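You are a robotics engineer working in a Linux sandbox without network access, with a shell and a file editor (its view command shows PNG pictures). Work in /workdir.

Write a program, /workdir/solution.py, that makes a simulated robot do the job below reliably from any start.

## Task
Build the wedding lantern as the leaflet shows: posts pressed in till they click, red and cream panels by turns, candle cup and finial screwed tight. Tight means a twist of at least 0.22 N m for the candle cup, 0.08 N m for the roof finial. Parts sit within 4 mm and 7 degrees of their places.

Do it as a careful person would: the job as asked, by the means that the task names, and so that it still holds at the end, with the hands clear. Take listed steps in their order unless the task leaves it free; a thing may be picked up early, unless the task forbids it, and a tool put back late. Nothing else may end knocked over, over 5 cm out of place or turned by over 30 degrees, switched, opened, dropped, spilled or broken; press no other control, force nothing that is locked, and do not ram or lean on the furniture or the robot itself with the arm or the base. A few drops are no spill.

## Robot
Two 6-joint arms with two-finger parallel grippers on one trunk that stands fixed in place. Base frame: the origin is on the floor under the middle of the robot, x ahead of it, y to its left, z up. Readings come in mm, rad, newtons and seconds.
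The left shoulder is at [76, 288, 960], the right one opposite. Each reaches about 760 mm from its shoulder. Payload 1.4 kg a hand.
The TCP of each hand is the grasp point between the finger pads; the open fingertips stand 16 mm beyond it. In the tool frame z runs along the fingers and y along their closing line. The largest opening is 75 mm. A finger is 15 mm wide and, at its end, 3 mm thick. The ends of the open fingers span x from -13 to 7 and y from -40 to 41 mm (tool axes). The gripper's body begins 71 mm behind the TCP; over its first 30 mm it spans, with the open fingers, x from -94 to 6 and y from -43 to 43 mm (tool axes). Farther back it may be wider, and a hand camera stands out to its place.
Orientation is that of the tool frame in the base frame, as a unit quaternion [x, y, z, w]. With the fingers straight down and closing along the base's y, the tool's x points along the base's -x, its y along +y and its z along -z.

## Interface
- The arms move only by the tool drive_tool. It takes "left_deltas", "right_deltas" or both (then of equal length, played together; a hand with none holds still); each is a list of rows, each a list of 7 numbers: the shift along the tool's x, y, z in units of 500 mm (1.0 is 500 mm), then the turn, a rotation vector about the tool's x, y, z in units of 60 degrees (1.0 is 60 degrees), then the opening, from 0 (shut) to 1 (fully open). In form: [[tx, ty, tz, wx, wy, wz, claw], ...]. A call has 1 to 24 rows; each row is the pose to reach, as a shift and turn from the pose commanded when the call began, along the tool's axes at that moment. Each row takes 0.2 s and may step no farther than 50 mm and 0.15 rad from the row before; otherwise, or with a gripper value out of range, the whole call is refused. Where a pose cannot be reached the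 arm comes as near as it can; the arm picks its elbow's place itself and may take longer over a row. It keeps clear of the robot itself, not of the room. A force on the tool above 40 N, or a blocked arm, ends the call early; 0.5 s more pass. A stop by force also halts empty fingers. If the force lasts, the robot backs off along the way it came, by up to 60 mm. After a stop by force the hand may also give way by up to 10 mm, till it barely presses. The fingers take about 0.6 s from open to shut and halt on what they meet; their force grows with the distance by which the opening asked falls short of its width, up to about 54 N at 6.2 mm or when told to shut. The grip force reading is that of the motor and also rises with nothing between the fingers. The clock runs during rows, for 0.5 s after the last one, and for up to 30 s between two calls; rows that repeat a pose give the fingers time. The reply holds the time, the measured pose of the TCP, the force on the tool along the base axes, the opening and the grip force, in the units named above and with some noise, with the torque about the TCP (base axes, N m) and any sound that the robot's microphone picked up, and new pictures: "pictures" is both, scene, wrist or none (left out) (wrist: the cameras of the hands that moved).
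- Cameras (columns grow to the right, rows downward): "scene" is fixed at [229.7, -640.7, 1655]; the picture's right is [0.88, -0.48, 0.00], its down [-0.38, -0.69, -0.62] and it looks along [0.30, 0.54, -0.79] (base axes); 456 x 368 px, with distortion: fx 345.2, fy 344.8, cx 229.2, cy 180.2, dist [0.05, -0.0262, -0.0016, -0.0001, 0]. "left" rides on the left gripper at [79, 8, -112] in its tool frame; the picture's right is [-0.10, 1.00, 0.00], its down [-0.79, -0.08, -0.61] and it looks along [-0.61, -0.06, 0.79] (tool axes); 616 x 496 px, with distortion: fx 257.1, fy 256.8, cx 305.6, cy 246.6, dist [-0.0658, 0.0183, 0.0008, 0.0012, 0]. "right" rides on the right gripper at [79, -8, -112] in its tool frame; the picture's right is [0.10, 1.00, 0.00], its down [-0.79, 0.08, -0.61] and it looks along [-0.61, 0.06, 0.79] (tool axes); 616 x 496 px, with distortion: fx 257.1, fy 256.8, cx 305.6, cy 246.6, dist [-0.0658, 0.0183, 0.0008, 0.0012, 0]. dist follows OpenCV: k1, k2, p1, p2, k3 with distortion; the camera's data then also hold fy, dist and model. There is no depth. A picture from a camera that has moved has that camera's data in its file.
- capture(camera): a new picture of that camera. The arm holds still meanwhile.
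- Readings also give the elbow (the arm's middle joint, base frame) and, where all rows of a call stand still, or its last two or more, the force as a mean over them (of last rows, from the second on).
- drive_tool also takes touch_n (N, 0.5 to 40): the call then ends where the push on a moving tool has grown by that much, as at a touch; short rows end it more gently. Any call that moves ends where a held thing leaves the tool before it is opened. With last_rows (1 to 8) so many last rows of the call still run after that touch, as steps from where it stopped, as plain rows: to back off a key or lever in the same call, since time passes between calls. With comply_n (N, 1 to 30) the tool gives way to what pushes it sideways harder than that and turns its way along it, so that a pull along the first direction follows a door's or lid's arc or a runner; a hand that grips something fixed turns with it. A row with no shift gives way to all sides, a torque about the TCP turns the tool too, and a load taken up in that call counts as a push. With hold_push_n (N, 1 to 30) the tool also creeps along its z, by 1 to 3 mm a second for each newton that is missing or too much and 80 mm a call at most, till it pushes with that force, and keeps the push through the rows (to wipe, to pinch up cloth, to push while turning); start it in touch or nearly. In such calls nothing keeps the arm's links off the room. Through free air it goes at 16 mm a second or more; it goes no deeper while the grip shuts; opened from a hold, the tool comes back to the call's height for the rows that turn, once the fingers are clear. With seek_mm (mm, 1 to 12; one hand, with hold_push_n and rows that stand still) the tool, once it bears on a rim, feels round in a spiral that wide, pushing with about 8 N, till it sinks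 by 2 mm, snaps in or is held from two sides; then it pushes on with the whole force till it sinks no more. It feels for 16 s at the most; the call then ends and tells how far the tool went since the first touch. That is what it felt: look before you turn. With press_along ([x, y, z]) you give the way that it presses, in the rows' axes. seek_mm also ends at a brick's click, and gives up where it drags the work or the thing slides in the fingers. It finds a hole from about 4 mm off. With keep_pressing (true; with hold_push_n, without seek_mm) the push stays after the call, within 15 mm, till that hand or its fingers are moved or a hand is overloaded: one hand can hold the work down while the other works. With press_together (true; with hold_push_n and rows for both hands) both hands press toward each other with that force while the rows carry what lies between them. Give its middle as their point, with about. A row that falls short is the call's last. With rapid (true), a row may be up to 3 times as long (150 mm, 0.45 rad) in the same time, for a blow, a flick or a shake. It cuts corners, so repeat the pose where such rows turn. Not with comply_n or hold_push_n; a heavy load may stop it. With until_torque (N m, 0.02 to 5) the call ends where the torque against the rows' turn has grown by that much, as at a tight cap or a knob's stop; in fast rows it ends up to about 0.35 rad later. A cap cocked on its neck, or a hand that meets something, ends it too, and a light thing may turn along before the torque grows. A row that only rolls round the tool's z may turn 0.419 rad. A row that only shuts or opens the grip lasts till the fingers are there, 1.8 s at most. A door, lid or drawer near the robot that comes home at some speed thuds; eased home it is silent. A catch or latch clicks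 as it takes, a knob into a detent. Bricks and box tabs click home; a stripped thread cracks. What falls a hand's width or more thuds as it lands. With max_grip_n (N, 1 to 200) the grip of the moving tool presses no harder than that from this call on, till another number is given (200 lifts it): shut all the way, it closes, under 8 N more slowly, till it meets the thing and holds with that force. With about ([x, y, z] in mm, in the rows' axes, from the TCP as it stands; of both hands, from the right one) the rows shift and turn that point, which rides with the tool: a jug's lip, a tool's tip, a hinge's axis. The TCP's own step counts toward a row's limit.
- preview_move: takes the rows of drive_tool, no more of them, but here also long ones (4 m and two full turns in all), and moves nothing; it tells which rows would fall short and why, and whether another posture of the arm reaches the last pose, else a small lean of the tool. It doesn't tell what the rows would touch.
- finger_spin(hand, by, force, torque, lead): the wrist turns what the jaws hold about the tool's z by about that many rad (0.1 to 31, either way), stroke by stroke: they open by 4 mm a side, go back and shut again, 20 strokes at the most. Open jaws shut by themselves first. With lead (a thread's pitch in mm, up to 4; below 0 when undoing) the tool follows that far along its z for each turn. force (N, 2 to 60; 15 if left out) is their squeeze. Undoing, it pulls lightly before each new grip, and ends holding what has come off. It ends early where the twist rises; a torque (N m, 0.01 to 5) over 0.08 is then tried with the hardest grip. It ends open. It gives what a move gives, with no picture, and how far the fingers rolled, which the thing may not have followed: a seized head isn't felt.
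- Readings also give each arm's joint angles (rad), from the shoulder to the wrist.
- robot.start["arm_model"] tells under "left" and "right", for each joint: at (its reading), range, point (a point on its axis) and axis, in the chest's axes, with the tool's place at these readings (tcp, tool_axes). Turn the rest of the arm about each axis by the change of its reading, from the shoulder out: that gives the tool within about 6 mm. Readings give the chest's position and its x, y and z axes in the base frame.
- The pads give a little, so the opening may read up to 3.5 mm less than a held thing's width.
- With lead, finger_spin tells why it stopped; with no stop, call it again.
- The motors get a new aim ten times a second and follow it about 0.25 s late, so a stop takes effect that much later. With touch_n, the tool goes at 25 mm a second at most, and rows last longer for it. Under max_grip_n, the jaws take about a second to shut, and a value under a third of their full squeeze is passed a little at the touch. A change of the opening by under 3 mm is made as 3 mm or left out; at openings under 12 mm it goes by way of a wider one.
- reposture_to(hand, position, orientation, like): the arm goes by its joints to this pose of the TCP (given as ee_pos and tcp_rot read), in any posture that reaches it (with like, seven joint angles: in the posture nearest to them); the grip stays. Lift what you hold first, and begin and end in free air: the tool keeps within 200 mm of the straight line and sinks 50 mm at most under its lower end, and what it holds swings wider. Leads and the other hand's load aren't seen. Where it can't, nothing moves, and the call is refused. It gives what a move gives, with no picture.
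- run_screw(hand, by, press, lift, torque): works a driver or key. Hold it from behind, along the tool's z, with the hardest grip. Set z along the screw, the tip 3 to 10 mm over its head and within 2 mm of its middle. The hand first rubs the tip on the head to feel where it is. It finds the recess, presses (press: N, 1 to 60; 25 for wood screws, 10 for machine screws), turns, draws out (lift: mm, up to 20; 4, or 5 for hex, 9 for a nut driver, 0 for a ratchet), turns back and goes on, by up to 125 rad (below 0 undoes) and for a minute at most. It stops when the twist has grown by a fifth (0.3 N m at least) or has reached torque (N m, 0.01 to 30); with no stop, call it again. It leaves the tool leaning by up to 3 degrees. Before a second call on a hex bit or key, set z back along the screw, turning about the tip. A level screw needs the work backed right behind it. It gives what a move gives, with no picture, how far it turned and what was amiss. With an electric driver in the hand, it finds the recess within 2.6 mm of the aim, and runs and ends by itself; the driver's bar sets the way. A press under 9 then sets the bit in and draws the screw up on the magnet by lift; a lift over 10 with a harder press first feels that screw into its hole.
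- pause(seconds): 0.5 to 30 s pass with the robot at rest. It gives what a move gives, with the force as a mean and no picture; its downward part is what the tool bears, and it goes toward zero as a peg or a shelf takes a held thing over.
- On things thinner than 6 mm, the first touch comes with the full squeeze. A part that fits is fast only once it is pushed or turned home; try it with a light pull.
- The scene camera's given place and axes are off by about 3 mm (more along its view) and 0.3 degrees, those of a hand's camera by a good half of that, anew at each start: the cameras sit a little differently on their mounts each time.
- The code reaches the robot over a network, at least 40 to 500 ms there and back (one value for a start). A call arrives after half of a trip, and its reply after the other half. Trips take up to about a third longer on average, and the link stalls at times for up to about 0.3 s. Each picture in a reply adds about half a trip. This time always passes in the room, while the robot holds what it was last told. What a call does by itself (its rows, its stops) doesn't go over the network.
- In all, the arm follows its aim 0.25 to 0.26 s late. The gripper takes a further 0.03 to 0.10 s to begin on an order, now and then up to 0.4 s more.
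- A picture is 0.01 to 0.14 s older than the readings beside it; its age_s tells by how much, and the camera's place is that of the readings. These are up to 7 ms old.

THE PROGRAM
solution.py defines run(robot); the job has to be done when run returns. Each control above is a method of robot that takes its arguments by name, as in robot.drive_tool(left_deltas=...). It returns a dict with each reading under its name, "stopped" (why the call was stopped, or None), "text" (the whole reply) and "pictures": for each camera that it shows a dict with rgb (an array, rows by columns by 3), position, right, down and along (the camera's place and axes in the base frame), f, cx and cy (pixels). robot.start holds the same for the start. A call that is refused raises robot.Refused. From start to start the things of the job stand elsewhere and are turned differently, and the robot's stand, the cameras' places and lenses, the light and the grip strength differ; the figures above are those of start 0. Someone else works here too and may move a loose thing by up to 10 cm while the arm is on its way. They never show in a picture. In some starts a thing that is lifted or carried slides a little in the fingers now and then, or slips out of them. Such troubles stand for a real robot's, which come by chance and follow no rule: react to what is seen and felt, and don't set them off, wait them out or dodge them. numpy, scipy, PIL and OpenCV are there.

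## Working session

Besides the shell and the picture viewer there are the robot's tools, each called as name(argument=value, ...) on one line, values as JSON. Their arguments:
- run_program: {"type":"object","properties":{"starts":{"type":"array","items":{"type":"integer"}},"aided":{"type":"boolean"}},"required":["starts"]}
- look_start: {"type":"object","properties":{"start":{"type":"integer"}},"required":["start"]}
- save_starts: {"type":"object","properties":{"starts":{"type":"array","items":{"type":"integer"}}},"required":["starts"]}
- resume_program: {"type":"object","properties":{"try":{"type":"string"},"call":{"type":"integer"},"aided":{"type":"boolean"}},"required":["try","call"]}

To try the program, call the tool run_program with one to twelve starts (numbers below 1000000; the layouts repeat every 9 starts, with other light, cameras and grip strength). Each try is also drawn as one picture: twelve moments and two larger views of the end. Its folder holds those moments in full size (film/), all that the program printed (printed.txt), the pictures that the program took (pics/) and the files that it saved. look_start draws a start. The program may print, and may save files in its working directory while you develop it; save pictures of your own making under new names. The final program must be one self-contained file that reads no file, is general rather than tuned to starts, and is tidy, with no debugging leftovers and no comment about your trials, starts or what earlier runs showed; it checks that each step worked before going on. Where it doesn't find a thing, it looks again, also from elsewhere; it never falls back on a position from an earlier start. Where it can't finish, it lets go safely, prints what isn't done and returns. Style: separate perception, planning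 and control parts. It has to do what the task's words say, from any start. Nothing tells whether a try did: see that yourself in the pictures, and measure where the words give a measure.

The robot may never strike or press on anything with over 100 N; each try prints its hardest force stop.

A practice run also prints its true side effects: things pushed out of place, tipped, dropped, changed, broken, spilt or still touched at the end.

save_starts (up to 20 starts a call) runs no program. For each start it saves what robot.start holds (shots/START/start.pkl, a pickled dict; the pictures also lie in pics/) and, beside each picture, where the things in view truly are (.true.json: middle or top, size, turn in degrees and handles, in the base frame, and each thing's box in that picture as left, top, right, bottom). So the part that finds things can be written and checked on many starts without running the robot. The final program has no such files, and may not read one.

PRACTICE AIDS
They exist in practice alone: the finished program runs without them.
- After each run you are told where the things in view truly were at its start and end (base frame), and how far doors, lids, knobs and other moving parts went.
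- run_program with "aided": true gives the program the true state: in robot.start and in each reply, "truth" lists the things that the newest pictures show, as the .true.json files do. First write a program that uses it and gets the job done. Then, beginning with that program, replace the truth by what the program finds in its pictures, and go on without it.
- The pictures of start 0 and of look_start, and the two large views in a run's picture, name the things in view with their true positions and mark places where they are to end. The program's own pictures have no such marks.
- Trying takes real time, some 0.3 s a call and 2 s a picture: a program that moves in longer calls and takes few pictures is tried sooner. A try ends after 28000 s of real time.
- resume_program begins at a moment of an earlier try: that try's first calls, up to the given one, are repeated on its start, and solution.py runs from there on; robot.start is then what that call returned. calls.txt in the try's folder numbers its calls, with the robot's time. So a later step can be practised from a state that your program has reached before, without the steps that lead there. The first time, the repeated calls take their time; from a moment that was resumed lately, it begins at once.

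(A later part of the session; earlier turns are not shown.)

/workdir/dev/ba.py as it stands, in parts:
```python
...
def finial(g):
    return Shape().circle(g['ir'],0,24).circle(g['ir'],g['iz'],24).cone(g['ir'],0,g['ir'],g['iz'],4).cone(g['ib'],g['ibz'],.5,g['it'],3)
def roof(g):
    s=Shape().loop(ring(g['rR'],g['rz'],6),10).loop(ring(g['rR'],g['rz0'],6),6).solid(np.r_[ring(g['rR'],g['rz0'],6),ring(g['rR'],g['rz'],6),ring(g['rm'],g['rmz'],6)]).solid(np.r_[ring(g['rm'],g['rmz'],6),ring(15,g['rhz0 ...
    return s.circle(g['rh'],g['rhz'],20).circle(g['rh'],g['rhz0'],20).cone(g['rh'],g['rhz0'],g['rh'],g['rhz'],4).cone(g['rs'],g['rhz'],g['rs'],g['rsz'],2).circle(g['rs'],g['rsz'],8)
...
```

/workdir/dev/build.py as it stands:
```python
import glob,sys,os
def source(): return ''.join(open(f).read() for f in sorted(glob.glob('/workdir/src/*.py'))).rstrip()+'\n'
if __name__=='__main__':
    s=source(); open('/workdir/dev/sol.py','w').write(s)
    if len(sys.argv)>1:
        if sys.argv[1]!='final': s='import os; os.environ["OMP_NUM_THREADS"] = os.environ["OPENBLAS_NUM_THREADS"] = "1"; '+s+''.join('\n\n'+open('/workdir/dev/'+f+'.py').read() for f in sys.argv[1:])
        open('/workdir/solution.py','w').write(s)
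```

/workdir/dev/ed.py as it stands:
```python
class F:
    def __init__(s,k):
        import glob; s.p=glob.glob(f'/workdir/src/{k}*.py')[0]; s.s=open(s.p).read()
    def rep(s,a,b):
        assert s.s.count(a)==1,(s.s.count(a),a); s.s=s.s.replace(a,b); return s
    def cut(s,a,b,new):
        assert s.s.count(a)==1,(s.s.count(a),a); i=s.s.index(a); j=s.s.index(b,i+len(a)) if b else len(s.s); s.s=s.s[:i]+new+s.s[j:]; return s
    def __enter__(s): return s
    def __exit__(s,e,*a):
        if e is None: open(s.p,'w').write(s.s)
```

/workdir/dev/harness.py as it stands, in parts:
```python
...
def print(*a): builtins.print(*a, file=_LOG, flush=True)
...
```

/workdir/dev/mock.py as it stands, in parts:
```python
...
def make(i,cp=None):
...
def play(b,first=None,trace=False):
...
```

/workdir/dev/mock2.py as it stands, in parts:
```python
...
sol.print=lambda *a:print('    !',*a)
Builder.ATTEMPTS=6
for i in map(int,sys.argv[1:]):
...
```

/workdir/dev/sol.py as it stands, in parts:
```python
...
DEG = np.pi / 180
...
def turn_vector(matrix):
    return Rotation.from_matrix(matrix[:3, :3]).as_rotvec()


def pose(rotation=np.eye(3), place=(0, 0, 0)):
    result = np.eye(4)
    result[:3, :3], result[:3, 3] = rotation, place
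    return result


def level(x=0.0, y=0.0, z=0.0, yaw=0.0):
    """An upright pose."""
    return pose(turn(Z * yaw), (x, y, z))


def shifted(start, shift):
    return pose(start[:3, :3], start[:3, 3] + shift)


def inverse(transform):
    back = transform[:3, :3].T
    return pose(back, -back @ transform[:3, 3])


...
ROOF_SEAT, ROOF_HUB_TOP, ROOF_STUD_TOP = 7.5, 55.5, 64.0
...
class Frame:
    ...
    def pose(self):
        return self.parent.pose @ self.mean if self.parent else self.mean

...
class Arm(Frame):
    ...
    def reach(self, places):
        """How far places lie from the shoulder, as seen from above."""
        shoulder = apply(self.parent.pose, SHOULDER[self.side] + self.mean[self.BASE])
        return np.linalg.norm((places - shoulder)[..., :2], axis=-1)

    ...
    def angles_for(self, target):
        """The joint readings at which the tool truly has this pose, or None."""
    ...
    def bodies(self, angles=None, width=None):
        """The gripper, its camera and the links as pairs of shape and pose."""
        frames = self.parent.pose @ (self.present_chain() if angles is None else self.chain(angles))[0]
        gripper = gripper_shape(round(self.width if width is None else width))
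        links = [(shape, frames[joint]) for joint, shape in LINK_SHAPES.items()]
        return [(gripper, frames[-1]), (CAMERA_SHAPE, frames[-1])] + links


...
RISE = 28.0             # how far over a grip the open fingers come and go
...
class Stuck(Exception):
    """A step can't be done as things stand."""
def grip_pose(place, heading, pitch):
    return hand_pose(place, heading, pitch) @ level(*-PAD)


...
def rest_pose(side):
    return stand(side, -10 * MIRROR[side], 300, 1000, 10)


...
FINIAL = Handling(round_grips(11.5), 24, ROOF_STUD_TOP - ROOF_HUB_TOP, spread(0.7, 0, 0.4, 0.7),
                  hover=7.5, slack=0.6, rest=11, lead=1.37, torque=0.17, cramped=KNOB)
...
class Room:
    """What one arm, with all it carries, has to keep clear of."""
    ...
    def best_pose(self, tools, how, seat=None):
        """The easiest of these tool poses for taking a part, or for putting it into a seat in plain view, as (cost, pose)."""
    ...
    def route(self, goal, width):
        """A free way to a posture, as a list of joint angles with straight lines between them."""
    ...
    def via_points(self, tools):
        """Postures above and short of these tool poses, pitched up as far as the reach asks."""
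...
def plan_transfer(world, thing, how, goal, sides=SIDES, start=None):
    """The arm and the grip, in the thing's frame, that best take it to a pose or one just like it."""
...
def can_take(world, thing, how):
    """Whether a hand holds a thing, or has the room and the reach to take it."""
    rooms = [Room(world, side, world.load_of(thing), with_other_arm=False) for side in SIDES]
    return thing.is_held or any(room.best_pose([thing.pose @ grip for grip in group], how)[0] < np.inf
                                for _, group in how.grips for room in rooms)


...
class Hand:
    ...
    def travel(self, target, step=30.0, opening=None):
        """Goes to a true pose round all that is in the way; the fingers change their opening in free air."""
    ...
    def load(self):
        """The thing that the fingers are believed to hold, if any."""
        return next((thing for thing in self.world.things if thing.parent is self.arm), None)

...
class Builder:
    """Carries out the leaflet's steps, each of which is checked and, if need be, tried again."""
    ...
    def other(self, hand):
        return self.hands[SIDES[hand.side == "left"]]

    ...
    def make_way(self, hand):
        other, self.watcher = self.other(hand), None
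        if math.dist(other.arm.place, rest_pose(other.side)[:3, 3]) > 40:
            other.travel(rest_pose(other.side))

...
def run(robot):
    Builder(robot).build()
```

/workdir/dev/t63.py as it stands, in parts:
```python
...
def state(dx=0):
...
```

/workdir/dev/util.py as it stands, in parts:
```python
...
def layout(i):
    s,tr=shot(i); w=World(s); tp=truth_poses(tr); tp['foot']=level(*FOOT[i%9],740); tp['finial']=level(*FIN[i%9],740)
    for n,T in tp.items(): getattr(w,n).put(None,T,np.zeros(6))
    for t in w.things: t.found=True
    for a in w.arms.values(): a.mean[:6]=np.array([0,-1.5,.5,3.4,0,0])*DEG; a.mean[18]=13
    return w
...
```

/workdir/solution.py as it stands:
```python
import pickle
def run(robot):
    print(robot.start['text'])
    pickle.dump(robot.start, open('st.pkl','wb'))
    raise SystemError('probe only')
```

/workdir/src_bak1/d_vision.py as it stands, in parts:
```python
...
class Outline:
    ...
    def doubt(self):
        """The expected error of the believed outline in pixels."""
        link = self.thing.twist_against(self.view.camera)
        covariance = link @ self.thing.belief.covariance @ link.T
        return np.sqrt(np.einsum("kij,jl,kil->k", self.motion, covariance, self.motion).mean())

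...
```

```bash
cd /workdir/dev; python3 - <<'EOF'
from ed import F
with F('c') as f:
    f.rep('''        self.motor = None                   # the last angle of the first joint's motor
''','''        self.motor = None                   # the last angle of the first joint's motor
        self.dead_ends = []                 # the tool poses to which no free way was found
''')
with F('e') as f:
    f.rep('''    def screened(self, tool, points):''','''    def doubt(self, tool):
        """A cost for a tool pose near those to which no free way was found, the higher the more it is turned like them."""
        near = [inverse(end) @ tool for end in self.arm.dead_ends if math.dist(end[:3, 3], tool[:3, 3]) < 70]
        return sum(0.5 + np.exp(-np.linalg.norm(turn_vector(step)) / (20 * DEG)) for step in near)

    def screened(self, tool, points):''')
    f.rep('''            cost += (8 - gap) ** 2 / 40
''','''            cost += (8 - gap) ** 2 / 40 + self.doubt(tool)
''')
    f.rep('''        nodes = ends + self.via_points([self.arm.pose, self.arm.bodies(goal)[0][1]])
''','''        target = self.arm.bodies(goal)[0][1]
        nodes = ends + self.via_points([self.arm.pose, target])
''')
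    f.rep('''        raise Stuck("there is no free way for the arm")''','''        self.arm.dead_ends.append(target)
        raise Stuck("there is no free way for the arm")''')
    f.rep('''            cost += 4 * room.screened(tool, points)
''','''            cost += 4 * room.screened(tool, points) + room.doubt(tool)
''')
    f.rep('''            score, middle = sum(ease for _, ease in run) - pitch / (8 * DEG), run[len(run) // 2][0]
            if len(run) > 2 and score > best[0] and room.best_pose([grip_pose(place, middle, pitch)], how)[0] < np.inf:
''','''            middle = grip_pose(place, run[len(run) // 2][0], pitch)
            score = sum(ease for _, ease in run) - pitch / (8 * DEG) - 4 * room.doubt(middle)
            if len(run) > 2 and score > best[0] and room.best_pose([middle], how)[0] < np.inf:
''')
EOF
python3 build.py; cat > t65.py <<'EOF'
from t63 import *
Builder.ATTEMPTS=8
for n in map(int,sys.argv[1:]):
    rg=np.random.default_rng(n); b=state(rg.uniform(-5,15)); w=b.world
    for a in w.arms.values(): a.mean[:6]=np.clip(rg.normal(size=6),-2,2)*np.array([1.2,1,1,3,2,2.5])*DEG*(1 if a.side=='right' else .3)
    side,g=plan_transfer(w,w.finial,FINIAL,w.roof.pose@level(z=ROOF_HUB_TOP),['right'])
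    print(n,side,side and hp(side,w.finial.pose@g),plan_transfer(w,w.finial,FINIAL,w.roof.pose@level(z=ROOF_HUB_TOP))[0],end=' ')
    if side:
        b.make_way(b.hands['right']); a=w.arms['right']
        try: print(len(Room(w,'right').route(a.angles_for(shifted(w.finial.pose@g,Z*RISE)),40)))
        except Stuck as e: print(e); a.dead_ends.clear(); play(b,'the finial')
    else: print()
EOF
(timeout 550 python3 t65.py $(seq 0 14) > /tmp/a.txt 2>&1 & timeout 550 python3 t65.py $(seq 15 29) > /tmp/b.txt 2>&1; wait); cat /tmp/a.txt /tmp/b.txt
```

```text
0 right h+7 p30 right 4
1 right h-3 p30 right 3
2 right h-3 p30 right 3
3 right h-3 p35 right 3
4 right h-3 p30 right 3
5 right h-3 p30 right 3
6 right h-3 p30 right 3
7 right h-3 p30 right 3
8 right h-3 p30 right 3
9 right h-3 p30 right 3
10 right h+7 p30 right 4
11 right h-3 p30 right 3
12 right h-3 p30 right 3
13 right h-3 p30 right 3
14 right h-3 p30 right 3
15 right h-3 p30 right 3
16 right h-3 p30 right 3
17 right h+7 p30 right 4
18 right h-3 p30 right 3
19 right h-3 p30 right 3
20 right h-3 p30 right 3
21 right h-3 p30 right 3
22 right h-3 p30 right 3
23 right h-3 p30 right 3
24 right h-3 p30 right 3
25 right h-3 p35 right 3
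26 right h-3 p30 right 3
27 right h+7 p30 right 4
28 right h-3 p30 right 3
29 right h-3 p30 right 3
```

```bash
cd /workdir/dev; sed -i 's/^    side,g=plan_transfer/    w.finial.mean=shifted(w.finial.mean,[*rg.normal(size=2)*6,0]); w.belief.frames[0].mean=pose(turn(np.array([0,-.7,0])*DEG+rg.normal(size=3)*.3*DEG),np.r_[14,0,-1]+rg.normal(size=3)*[5,5,3])\n    side,g=plan_transfer/' t65.py
(timeout 550 python3 t65.py $(seq 0 24) > /tmp/a.txt 2>&1 & timeout 550 python3 t65.py $(seq 25 49) > /tmp/b.txt 2>&1; wait); cat /tmp/a.txt /tmp/b.txt | grep -v "right 3$"
```

```text
6 right h+8 p30 right there is no free way for the arm
    ! the finial: there is no free way for the arm
  t 291 calls 159 pics 21 cpu 7 least 0.25 279/9
21 right h+6 p30 right 4
39 right h+6 p30 right 4
```

```bash
cd /workdir/dev; python3 - <<'EOF'
from ed import F
with F('g') as f:
    f.rep('''    def make_way(self, hand):
        other, self.watcher = self.other(hand), None
        if math.dist(other.arm.place, rest_pose(other.side)[:3, 3]) > 40:
            other.travel(rest_pose(other.side))
''','''    def make_way(self, hand):
        """Parks the other hand; if that one is shut in, this one backs off first."""
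        self.watcher = None
        try:
            self.other(hand).park()
        except Stuck:
            hand.park()
            raise
''')
    f.rep('''lambda: hand.travel(rest_pose(hand.side)))''','''hand.park)''')
    f.rep('''if self.misholds[hand.load()] >= 2:''','''elif self.misholds[hand.load()] >= 2 or self.failures == self.ATTEMPTS // 2:''')
    f.rep('''"""Notes what has left the fingers, and lets go of what they hold badly or were only turning or sliding."""''',
          '''"""Notes what has left the fingers; lets go of what they were only turning or sliding, or hold to no avail."""''')
with F('f') as f:
    f.rep('''    def follow(self, way, step):''','''    def park(self):
        if math.dist(self.arm.place, rest_pose(self.side)[:3, 3]) > 40:
            self.travel(rest_pose(self.side))

    def follow(self, way, step):''')
EOF
python3 build.py final; grep -n "def take_stock" -A16 ../solution.py; sed -i 's/Builder.ATTEMPTS=6/Builder.ATTEMPTS=16/' mock2.py
nohup python3 mock2.py $(seq 200 249) > /tmp/a.txt 2>&1 &
nohup python3 mock2.py $(seq 250 299) > /tmp/b.txt 2>&1 &
sleep 5
```

```text
2070:    def take_stock(self):
2071-        """Notes what has left the fingers; lets go of what they were only turning or sliding, or hold to no avail."""
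2072-        for hand in self.hands.values():
2073-            if hand.opening == 0:
2074-                width = hand.set_opening(0, hand.squeeze)
2075-                if hand.load() and width < 1.5:
2076-                    self.world.lose(hand.load())
2077-                if not hand.load():
2078-                    hand.set_opening(width + 16)
2079-                elif self.misholds[hand.load()] >= 2 or self.failures == self.ATTEMPTS // 2:
2080-                    self.misholds[hand.load()] = 0
2081-                    self.put_back(hand.load())
2082-
2083-    def let_go(self):
2084-        """Puts down what the hands still hold, and takes them away."""
2085-        for hand in self.hands.values():
2086-            self.attempt(f"emptying the {hand.side} hand", lambda: hand.load() and self.put_back(hand.load()))
```

```bash
cd /workdir/runs; python3 - <<'EOF'
from PIL import Image, ImageDraw
import glob,re
ims=[]
for s in range(104,116):
    f=sorted(glob.glob(f'037_start{s}/pics/*.png'),key=lambda p:int(re.findall(r'/(\d+)_',p)[-1]))[-1]
    im=Image.open(f).rotate(180).crop((130,130,490,496)); ImageDraw.Draw(im).text((4,4),str(s),fill=(255,255,0)); ims.append(im.resize((450,457),Image.LANCZOS))
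o=Image.new('RGB',(450*4,457*3))
for k,i in enumerate(ims): o.paste(i,(k%4*450,k//4*457))
o.save('/workdir/view/a.png')
EOF
```

```text
(no output)
```

View /workdir/view/a.png

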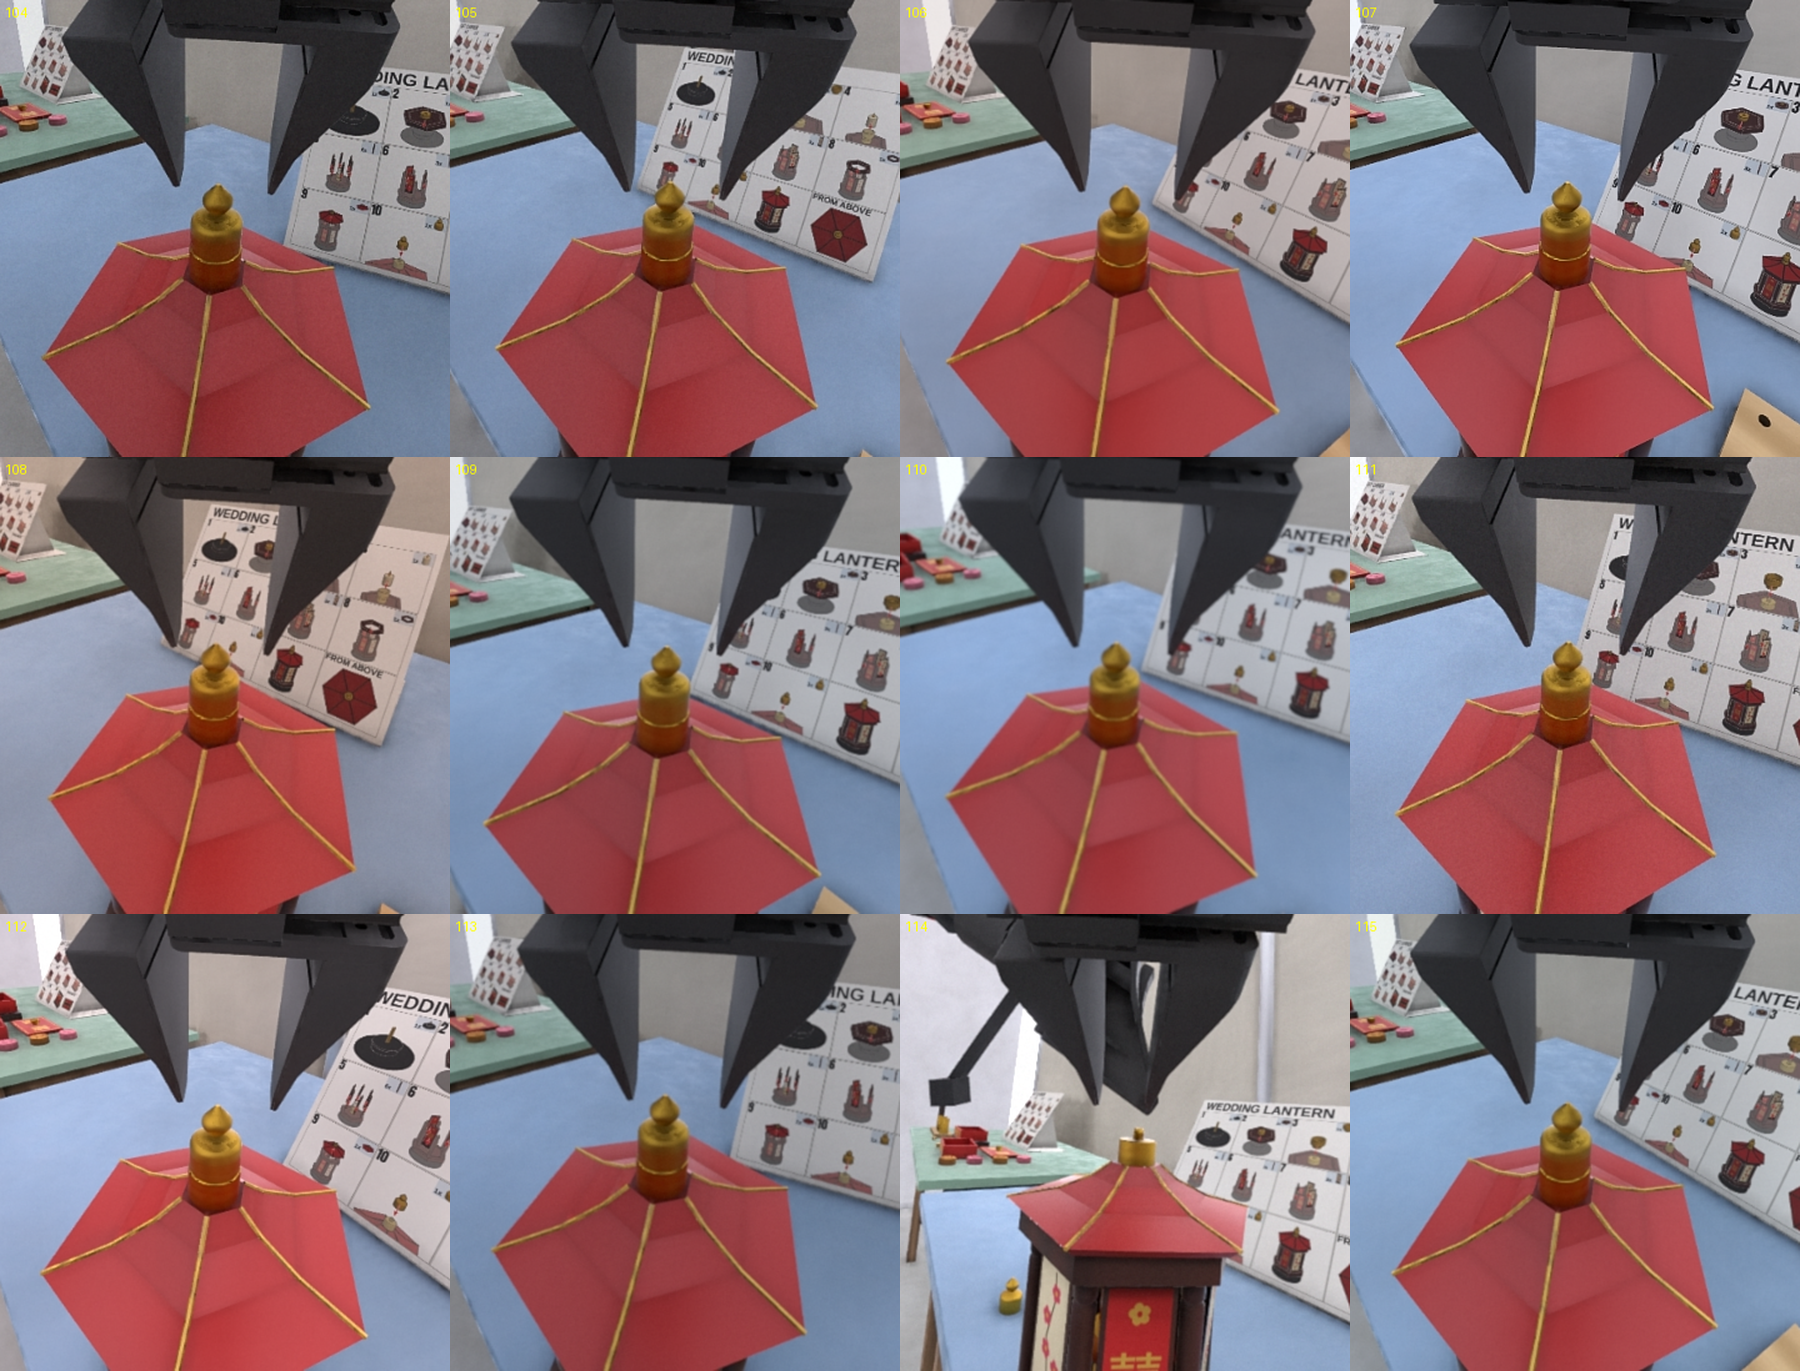

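```bash
while pgrep -f mock2.py >/dev/null; do sleep 10; [ $(cat /tmp/a.txt /tmp/b.txt | grep -c " calls ") -ge 100 ] && break; done; cat /tmp/a.txt /tmp/b.txt | grep -c " calls "
```

```text
Still running in the background as job /tmp/bash_jobs.1000/c10420cd8f2a (pid 16873).
```

```bash
cat /tmp/a.txt /tmp/b.txt | grep -c " calls "; cat /tmp/a.txt /tmp/b.txt | grep -v "^[0-9]*  t " | uniq -c | cut -c1-150 | awk '$1>2 || /FAILED|Trace|Error/'
```

```text
74
      6     ! the finial: there is no free way for the arm [('roof', [626.0, 173.0])]
     14     ! the crown: there is no room to take the crown [('crown', [740.0, 370.0])]
      1   FAILED the crown
```

```bash
cat /tmp/a.txt /tmp/b.txt | grep -c " calls "; cat /tmp/a.txt /tmp/b.txt | grep -v "^[0-9]*  t " | uniq -c | cut -c1-130 | grep -v " calls " | grep -B1 -E "^ +([3-9]|1[0-9]) |FAILED|Trace|Error"; cat /tmp/a.txt /tmp/b.txt | grep -o "cpu [0-9]*" | sort -k2 -n | tail -4
```

```text
100
      1     ! cream panel 3: the place of the cream panel 3 is out of reach [('cream panel 3', 15)]
      6     ! the finial: there is no free way for the arm [('roof', [626.0, 173.0])]
--
      1 261    ! the crown: there is no room to take the crown [('crown', [740.0, 370.0])]
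     14     ! the crown: there is no room to take the crown [('crown', [740.0, 370.0])]
      1   FAILED the crown
cpu 37
cpu 40
cpu 61
cpu 70
```

```bash
cd /workdir/runs; grep -H "isn't where it was" 0[23]*/printed.txt 0[23]*/log.txt 2>/dev/null | sed 's/\/[a-z]*.txt//' | grep -v "panel\|post" | uniq -c | cut -c1-110; grep -H "confirmed \(crown\|roof\|deck\|foot\)" 0[23]*/log.txt | awk -F: '{c[$1 substr($2,14,4)]++; if (c[$1 substr($2,14,4)]>1) print}' | cut -c1-120 | head -30
```

```text
      2 031_start65:the finial: the foot isn't where it was
      1 031_start70:bringing the lantern within reach: the finial isn't where it was
      1 031_start71:the finial: the foot isn't where it was
      1 031_start72:the crown: the foot isn't where it was
      1 034_start84:the finial: the foot isn't where it was
      1 034_start87:the crown: the crown isn't where it was
      1 037_start106:bringing the lantern within reach: the finial isn't where it was
      1 037_start108:the crown: the foot isn't where it was
      1 022_start0:the finial: the roof isn't where it was
      1 024_start2:the crown: the crown isn't where it was
      4 024_start2:the finial: the roof isn't where it was
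      1 024_start3:the crown: the crown isn't where it was
      4 024_start3:the finial: the roof isn't where it was
      4 024_start5:the finial: the roof isn't where it was
      1 024_start8:bringing the lantern within reach: the finial isn't where it was
      1 025_start10:the candle: the foot isn't where it was
      1 025_start11:the candle cup: the candle cup isn't where it was
      1 025_start13:the deck: the foot isn't where it was
      1 025_start17:the deck: the deck isn't where it was
      1 025_start17:bringing the lantern within reach: the finial isn't where it was
      1 027_start28:the candle: the candle isn't where it was
      4 027_start30:the candle cup: the candle cup isn't where it was
      1 027_start31:the candle cup: the candle cup isn't where it was
      1 028_start41:the deck: the foot isn't where it was
      2 028_start41:the roof: the roof isn't where it was
      1 028_start47:the candle cup: the foot isn't where it was
      1 028_start50:the candle cup: the foot isn't where it was
      4 030_start57:the candle cup: the candle cup isn't where it was
      1 032_start65:the candle: the foot isn't where it was
      1 032_start65:the finial: the foot isn't where it was
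      1 032_start71:the candle: the foot isn't where it was
      1 032_start72:the roof: the foot isn't where it was
      2 032_start75:the roof: the roof isn't where it was
      1 032_start76:the deck: the foot isn't where it was
      1 032_start76:bringing the lantern within reach: the finial isn't where it was
      1 032_start78:the candle: the candle isn't where it was
      1 032_start78:the finial: the finial isn't where it was
      1 032_start79:bringing the lantern within reach: the foot isn't where it was
      1 032_start81:the deck: the foot isn't where it was
      1 032_start82:the candle: the candle isn't where it was
      1 032_start82:checking that the candle cup is tight: the candle cup isn't where it was
      1 032_start82:emptying the right hand: the rack isn't where it was
      1 032_start83:the candle cup: the candle cup isn't where it was
      2 032_start83:the finial: the finial isn't where it was
      1 035_start102:the candle: the candle isn't where it was
      1 035_start102:the crown: the foot isn't where it was
      1 036_start84:knob: the finial isn't where it was
027_start38/log.txt:   confirmed foot None [550.8 -70.3 739.9 | -0.1 -0.2 -32.0]
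028_start41/log.txt:   confirmed foot None [602.3 -149.7 739.8 | 0.0 -0.2 0.0]
028_start41/log.txt:   confirmed roof None [821.5 129.9 740.0 | 0.0 -0.0 10.5]
028_start41/log.txt:   confirmed roof None [858.8 114.5 740.1 | 0.0 0.0 12.8]
028_start47/log.txt:   confirmed foot None [537.2 -59.5 740.0 | -0.2 -0.1 -29.9]
028_start48/log.txt:   confirmed crown None [522.2 306.8 740.0 | 0.0 0.0 26.5]
028_start50/log.txt:   confirmed foot None [598.0 -163.1 739.9 | -0.6 -0.0 -19.5]
032_start65/log.txt:   confirmed foot None [561.6 -74.4 739.8 | -0.1 -0.0 -0.7]
032_start65/log.txt:   confirmed foot None [434.0 -47.8 740.3 | -0.1 -0.0 0.4]
032_start65/log.txt:   confirmed foot None [434.2 -47.9 740.4 | -0.1 -0.1 0.4]
032_start65/log.txt:   confirmed foot None [433.8 -48.3 740.3 | -0.1 -0.0 0.2]
032_start71/log.txt:   confirmed foot None [574.2 16.2 739.8 | 0.1 -0.1 -0.9]
032_start71/log.txt:   confirmed foot None [452.8 -31.7 740.2 | -0.0 -0.1 -3.1]
032_start72/log.txt:   confirmed foot None [478.2 -91.8 740.2 | -0.1 -0.0 -6.2]
032_start72/log.txt:   confirmed foot None [478.2 -92.0 740.3 | -0.2 0.0 -6.2]
032_start72/log.txt:   confirmed foot None [477.1 -92.2 740.3 | -0.1 -0.1 -6.0]
032_start72/log.txt:   confirmed foot None [473.9 -96.1 740.3 | -0.1 -0.1 -8.3]
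032_start75/log.txt:   confirmed foot None [484.5 -106.8 739.8 | -0.2 -0.0 -6.5]
032_start75/log.txt:   confirmed roof None [676.8 151.8 740.0 | -0.0 -0.0 19.2]
032_start75/log.txt:   confirmed roof crown [0.5 -0.4 8.0 | -0.2 -0.4 0.2]
032_start76/log.txt:   confirmed foot None [561.9 -99.6 739.9 | -0.1 -0.1 -0.0]
032_start79/log.txt:   confirmed foot None [571.6 -53.3 739.8 | -0.0 -0.1 -0.9]
032_start79/log.txt:   confirmed crown None [531.6 262.9 740.0 | -0.0 0.0 29.1]
032_start81/log.txt:   confirmed foot None [593.0 -69.4 740.0 | 0.0 -0.0 0.0]
032_start81/log.txt:   confirmed foot None [476.4 -85.3 740.0 | -0.0 -0.1 -0.5]
032_start81/log.txt:   confirmed foot None [476.3 -85.0 740.1 | -0.0 -0.1 -0.5]
032_start82/log.txt:   confirmed foot None [481.3 -86.0 740.0 | -0.1 -0.2 -15.7]
032_start83/log.txt:   confirmed foot None [446.1 -47.9 740.1 | -0.2 -0.1 2.1]
035_start102/log.txt:   confirmed foot 0 None [480.2 -112.4 740.0 | -0.1 -0.0 2.3]
```

```bash
cd /workdir/dev; cat > t66.py <<'EOF'
from mock import *
b=make(0); w=b.world; z=np.zeros(6); a=w.arms['left']
for t,how in ((w.crown,CROWN),(w.roof,EAVES),(w.deck,DECK)):
  home=t.mean
  for x in range(680,900,20):
    o=[]
    for yaw in (0,15,30,45):
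        t.put(None,level(x,420,740,yaw*DEG),z); o.append(int(can_take(w,t,how)))
    print(t.name,x,round(a.reach(t.place)),o)
    if not any(o): break
  t.mean=home
for i in range(9):
    L=layout(i); print(i,[(t.name,round(min(a.reach(t.place) for a in L.arms.values()))) for t in (L.crown,L.roof,L.deck,L.foot)])
EOF
timeout 500 python3 t66.py
```

```text
crown 680 626 [1, 1, 1, 1]
crown 700 646 [1, 1, 1, 1]
crown 720 666 [1, 1, 1, 1]
crown 740 685 [0, 0, 1, 1]
crown 760 705 [0, 0, 0, 0]
roof 680 626 [1, 1, 1, 0]
roof 700 646 [1, 1, 0, 0]
roof 720 666 [1, 1, 0, 0]
roof 740 685 [1, 0, 0, 0]
roof 760 705 [0, 1, 0, 0]
roof 780 725 [0, 1, 0, 0]
roof 800 745 [0, 1, 0, 0]
roof 820 764 [0, 0, 0, 0]
deck 680 626 [1, 1, 1, 1]
deck 700 646 [1, 1, 1, 1]
deck 720 666 [1, 1, 1, 1]
deck 740 685 [1, 1, 1, 1]
deck 760 705 [0, 0, 0, 0]
0 [('crown', 591), ('roof', 634), ('deck', 483), ('foot', 575)]
1 [('crown', 553), ('roof', 667), ('deck', 510), ('foot', 591)]
2 [('crown', 456), ('roof', 622), ('deck', 451), ('foot', 540)]
3 [('crown', 462), ('roof', 628), ('deck', 463), ('foot', 539)]
4 [('crown', 474), ('roof', 667), ('deck', 469), ('foot', 536)]
5 [('crown', 562), ('roof', 737), ('deck', 542), ('foot', 554)]
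6 [('crown', 481), ('roof', 647), ('deck', 478), ('foot', 584)]
7 [('crown', 443), ('roof', 619), ('deck', 453), ('foot', 572)]
8 [('crown', 468), ('roof', 669), ('deck', 430), ('foot', 587)]
```

```bash
cd /workdir/dev; python3 build.py final; cp -r ../src ../src_bak13; cmp sol.py ../solution.py && echo same; head -3 ../solution.py; tail -3 ../solution.py
```

```text
same
"""Builds the wedding lantern: deck, candle cup, candle, posts, panels, crown, roof and finial.

The readings of the arms are off by degrees, so one Kalman filter holds the errors of the

def run(robot):
    Builder(robot).build()
```

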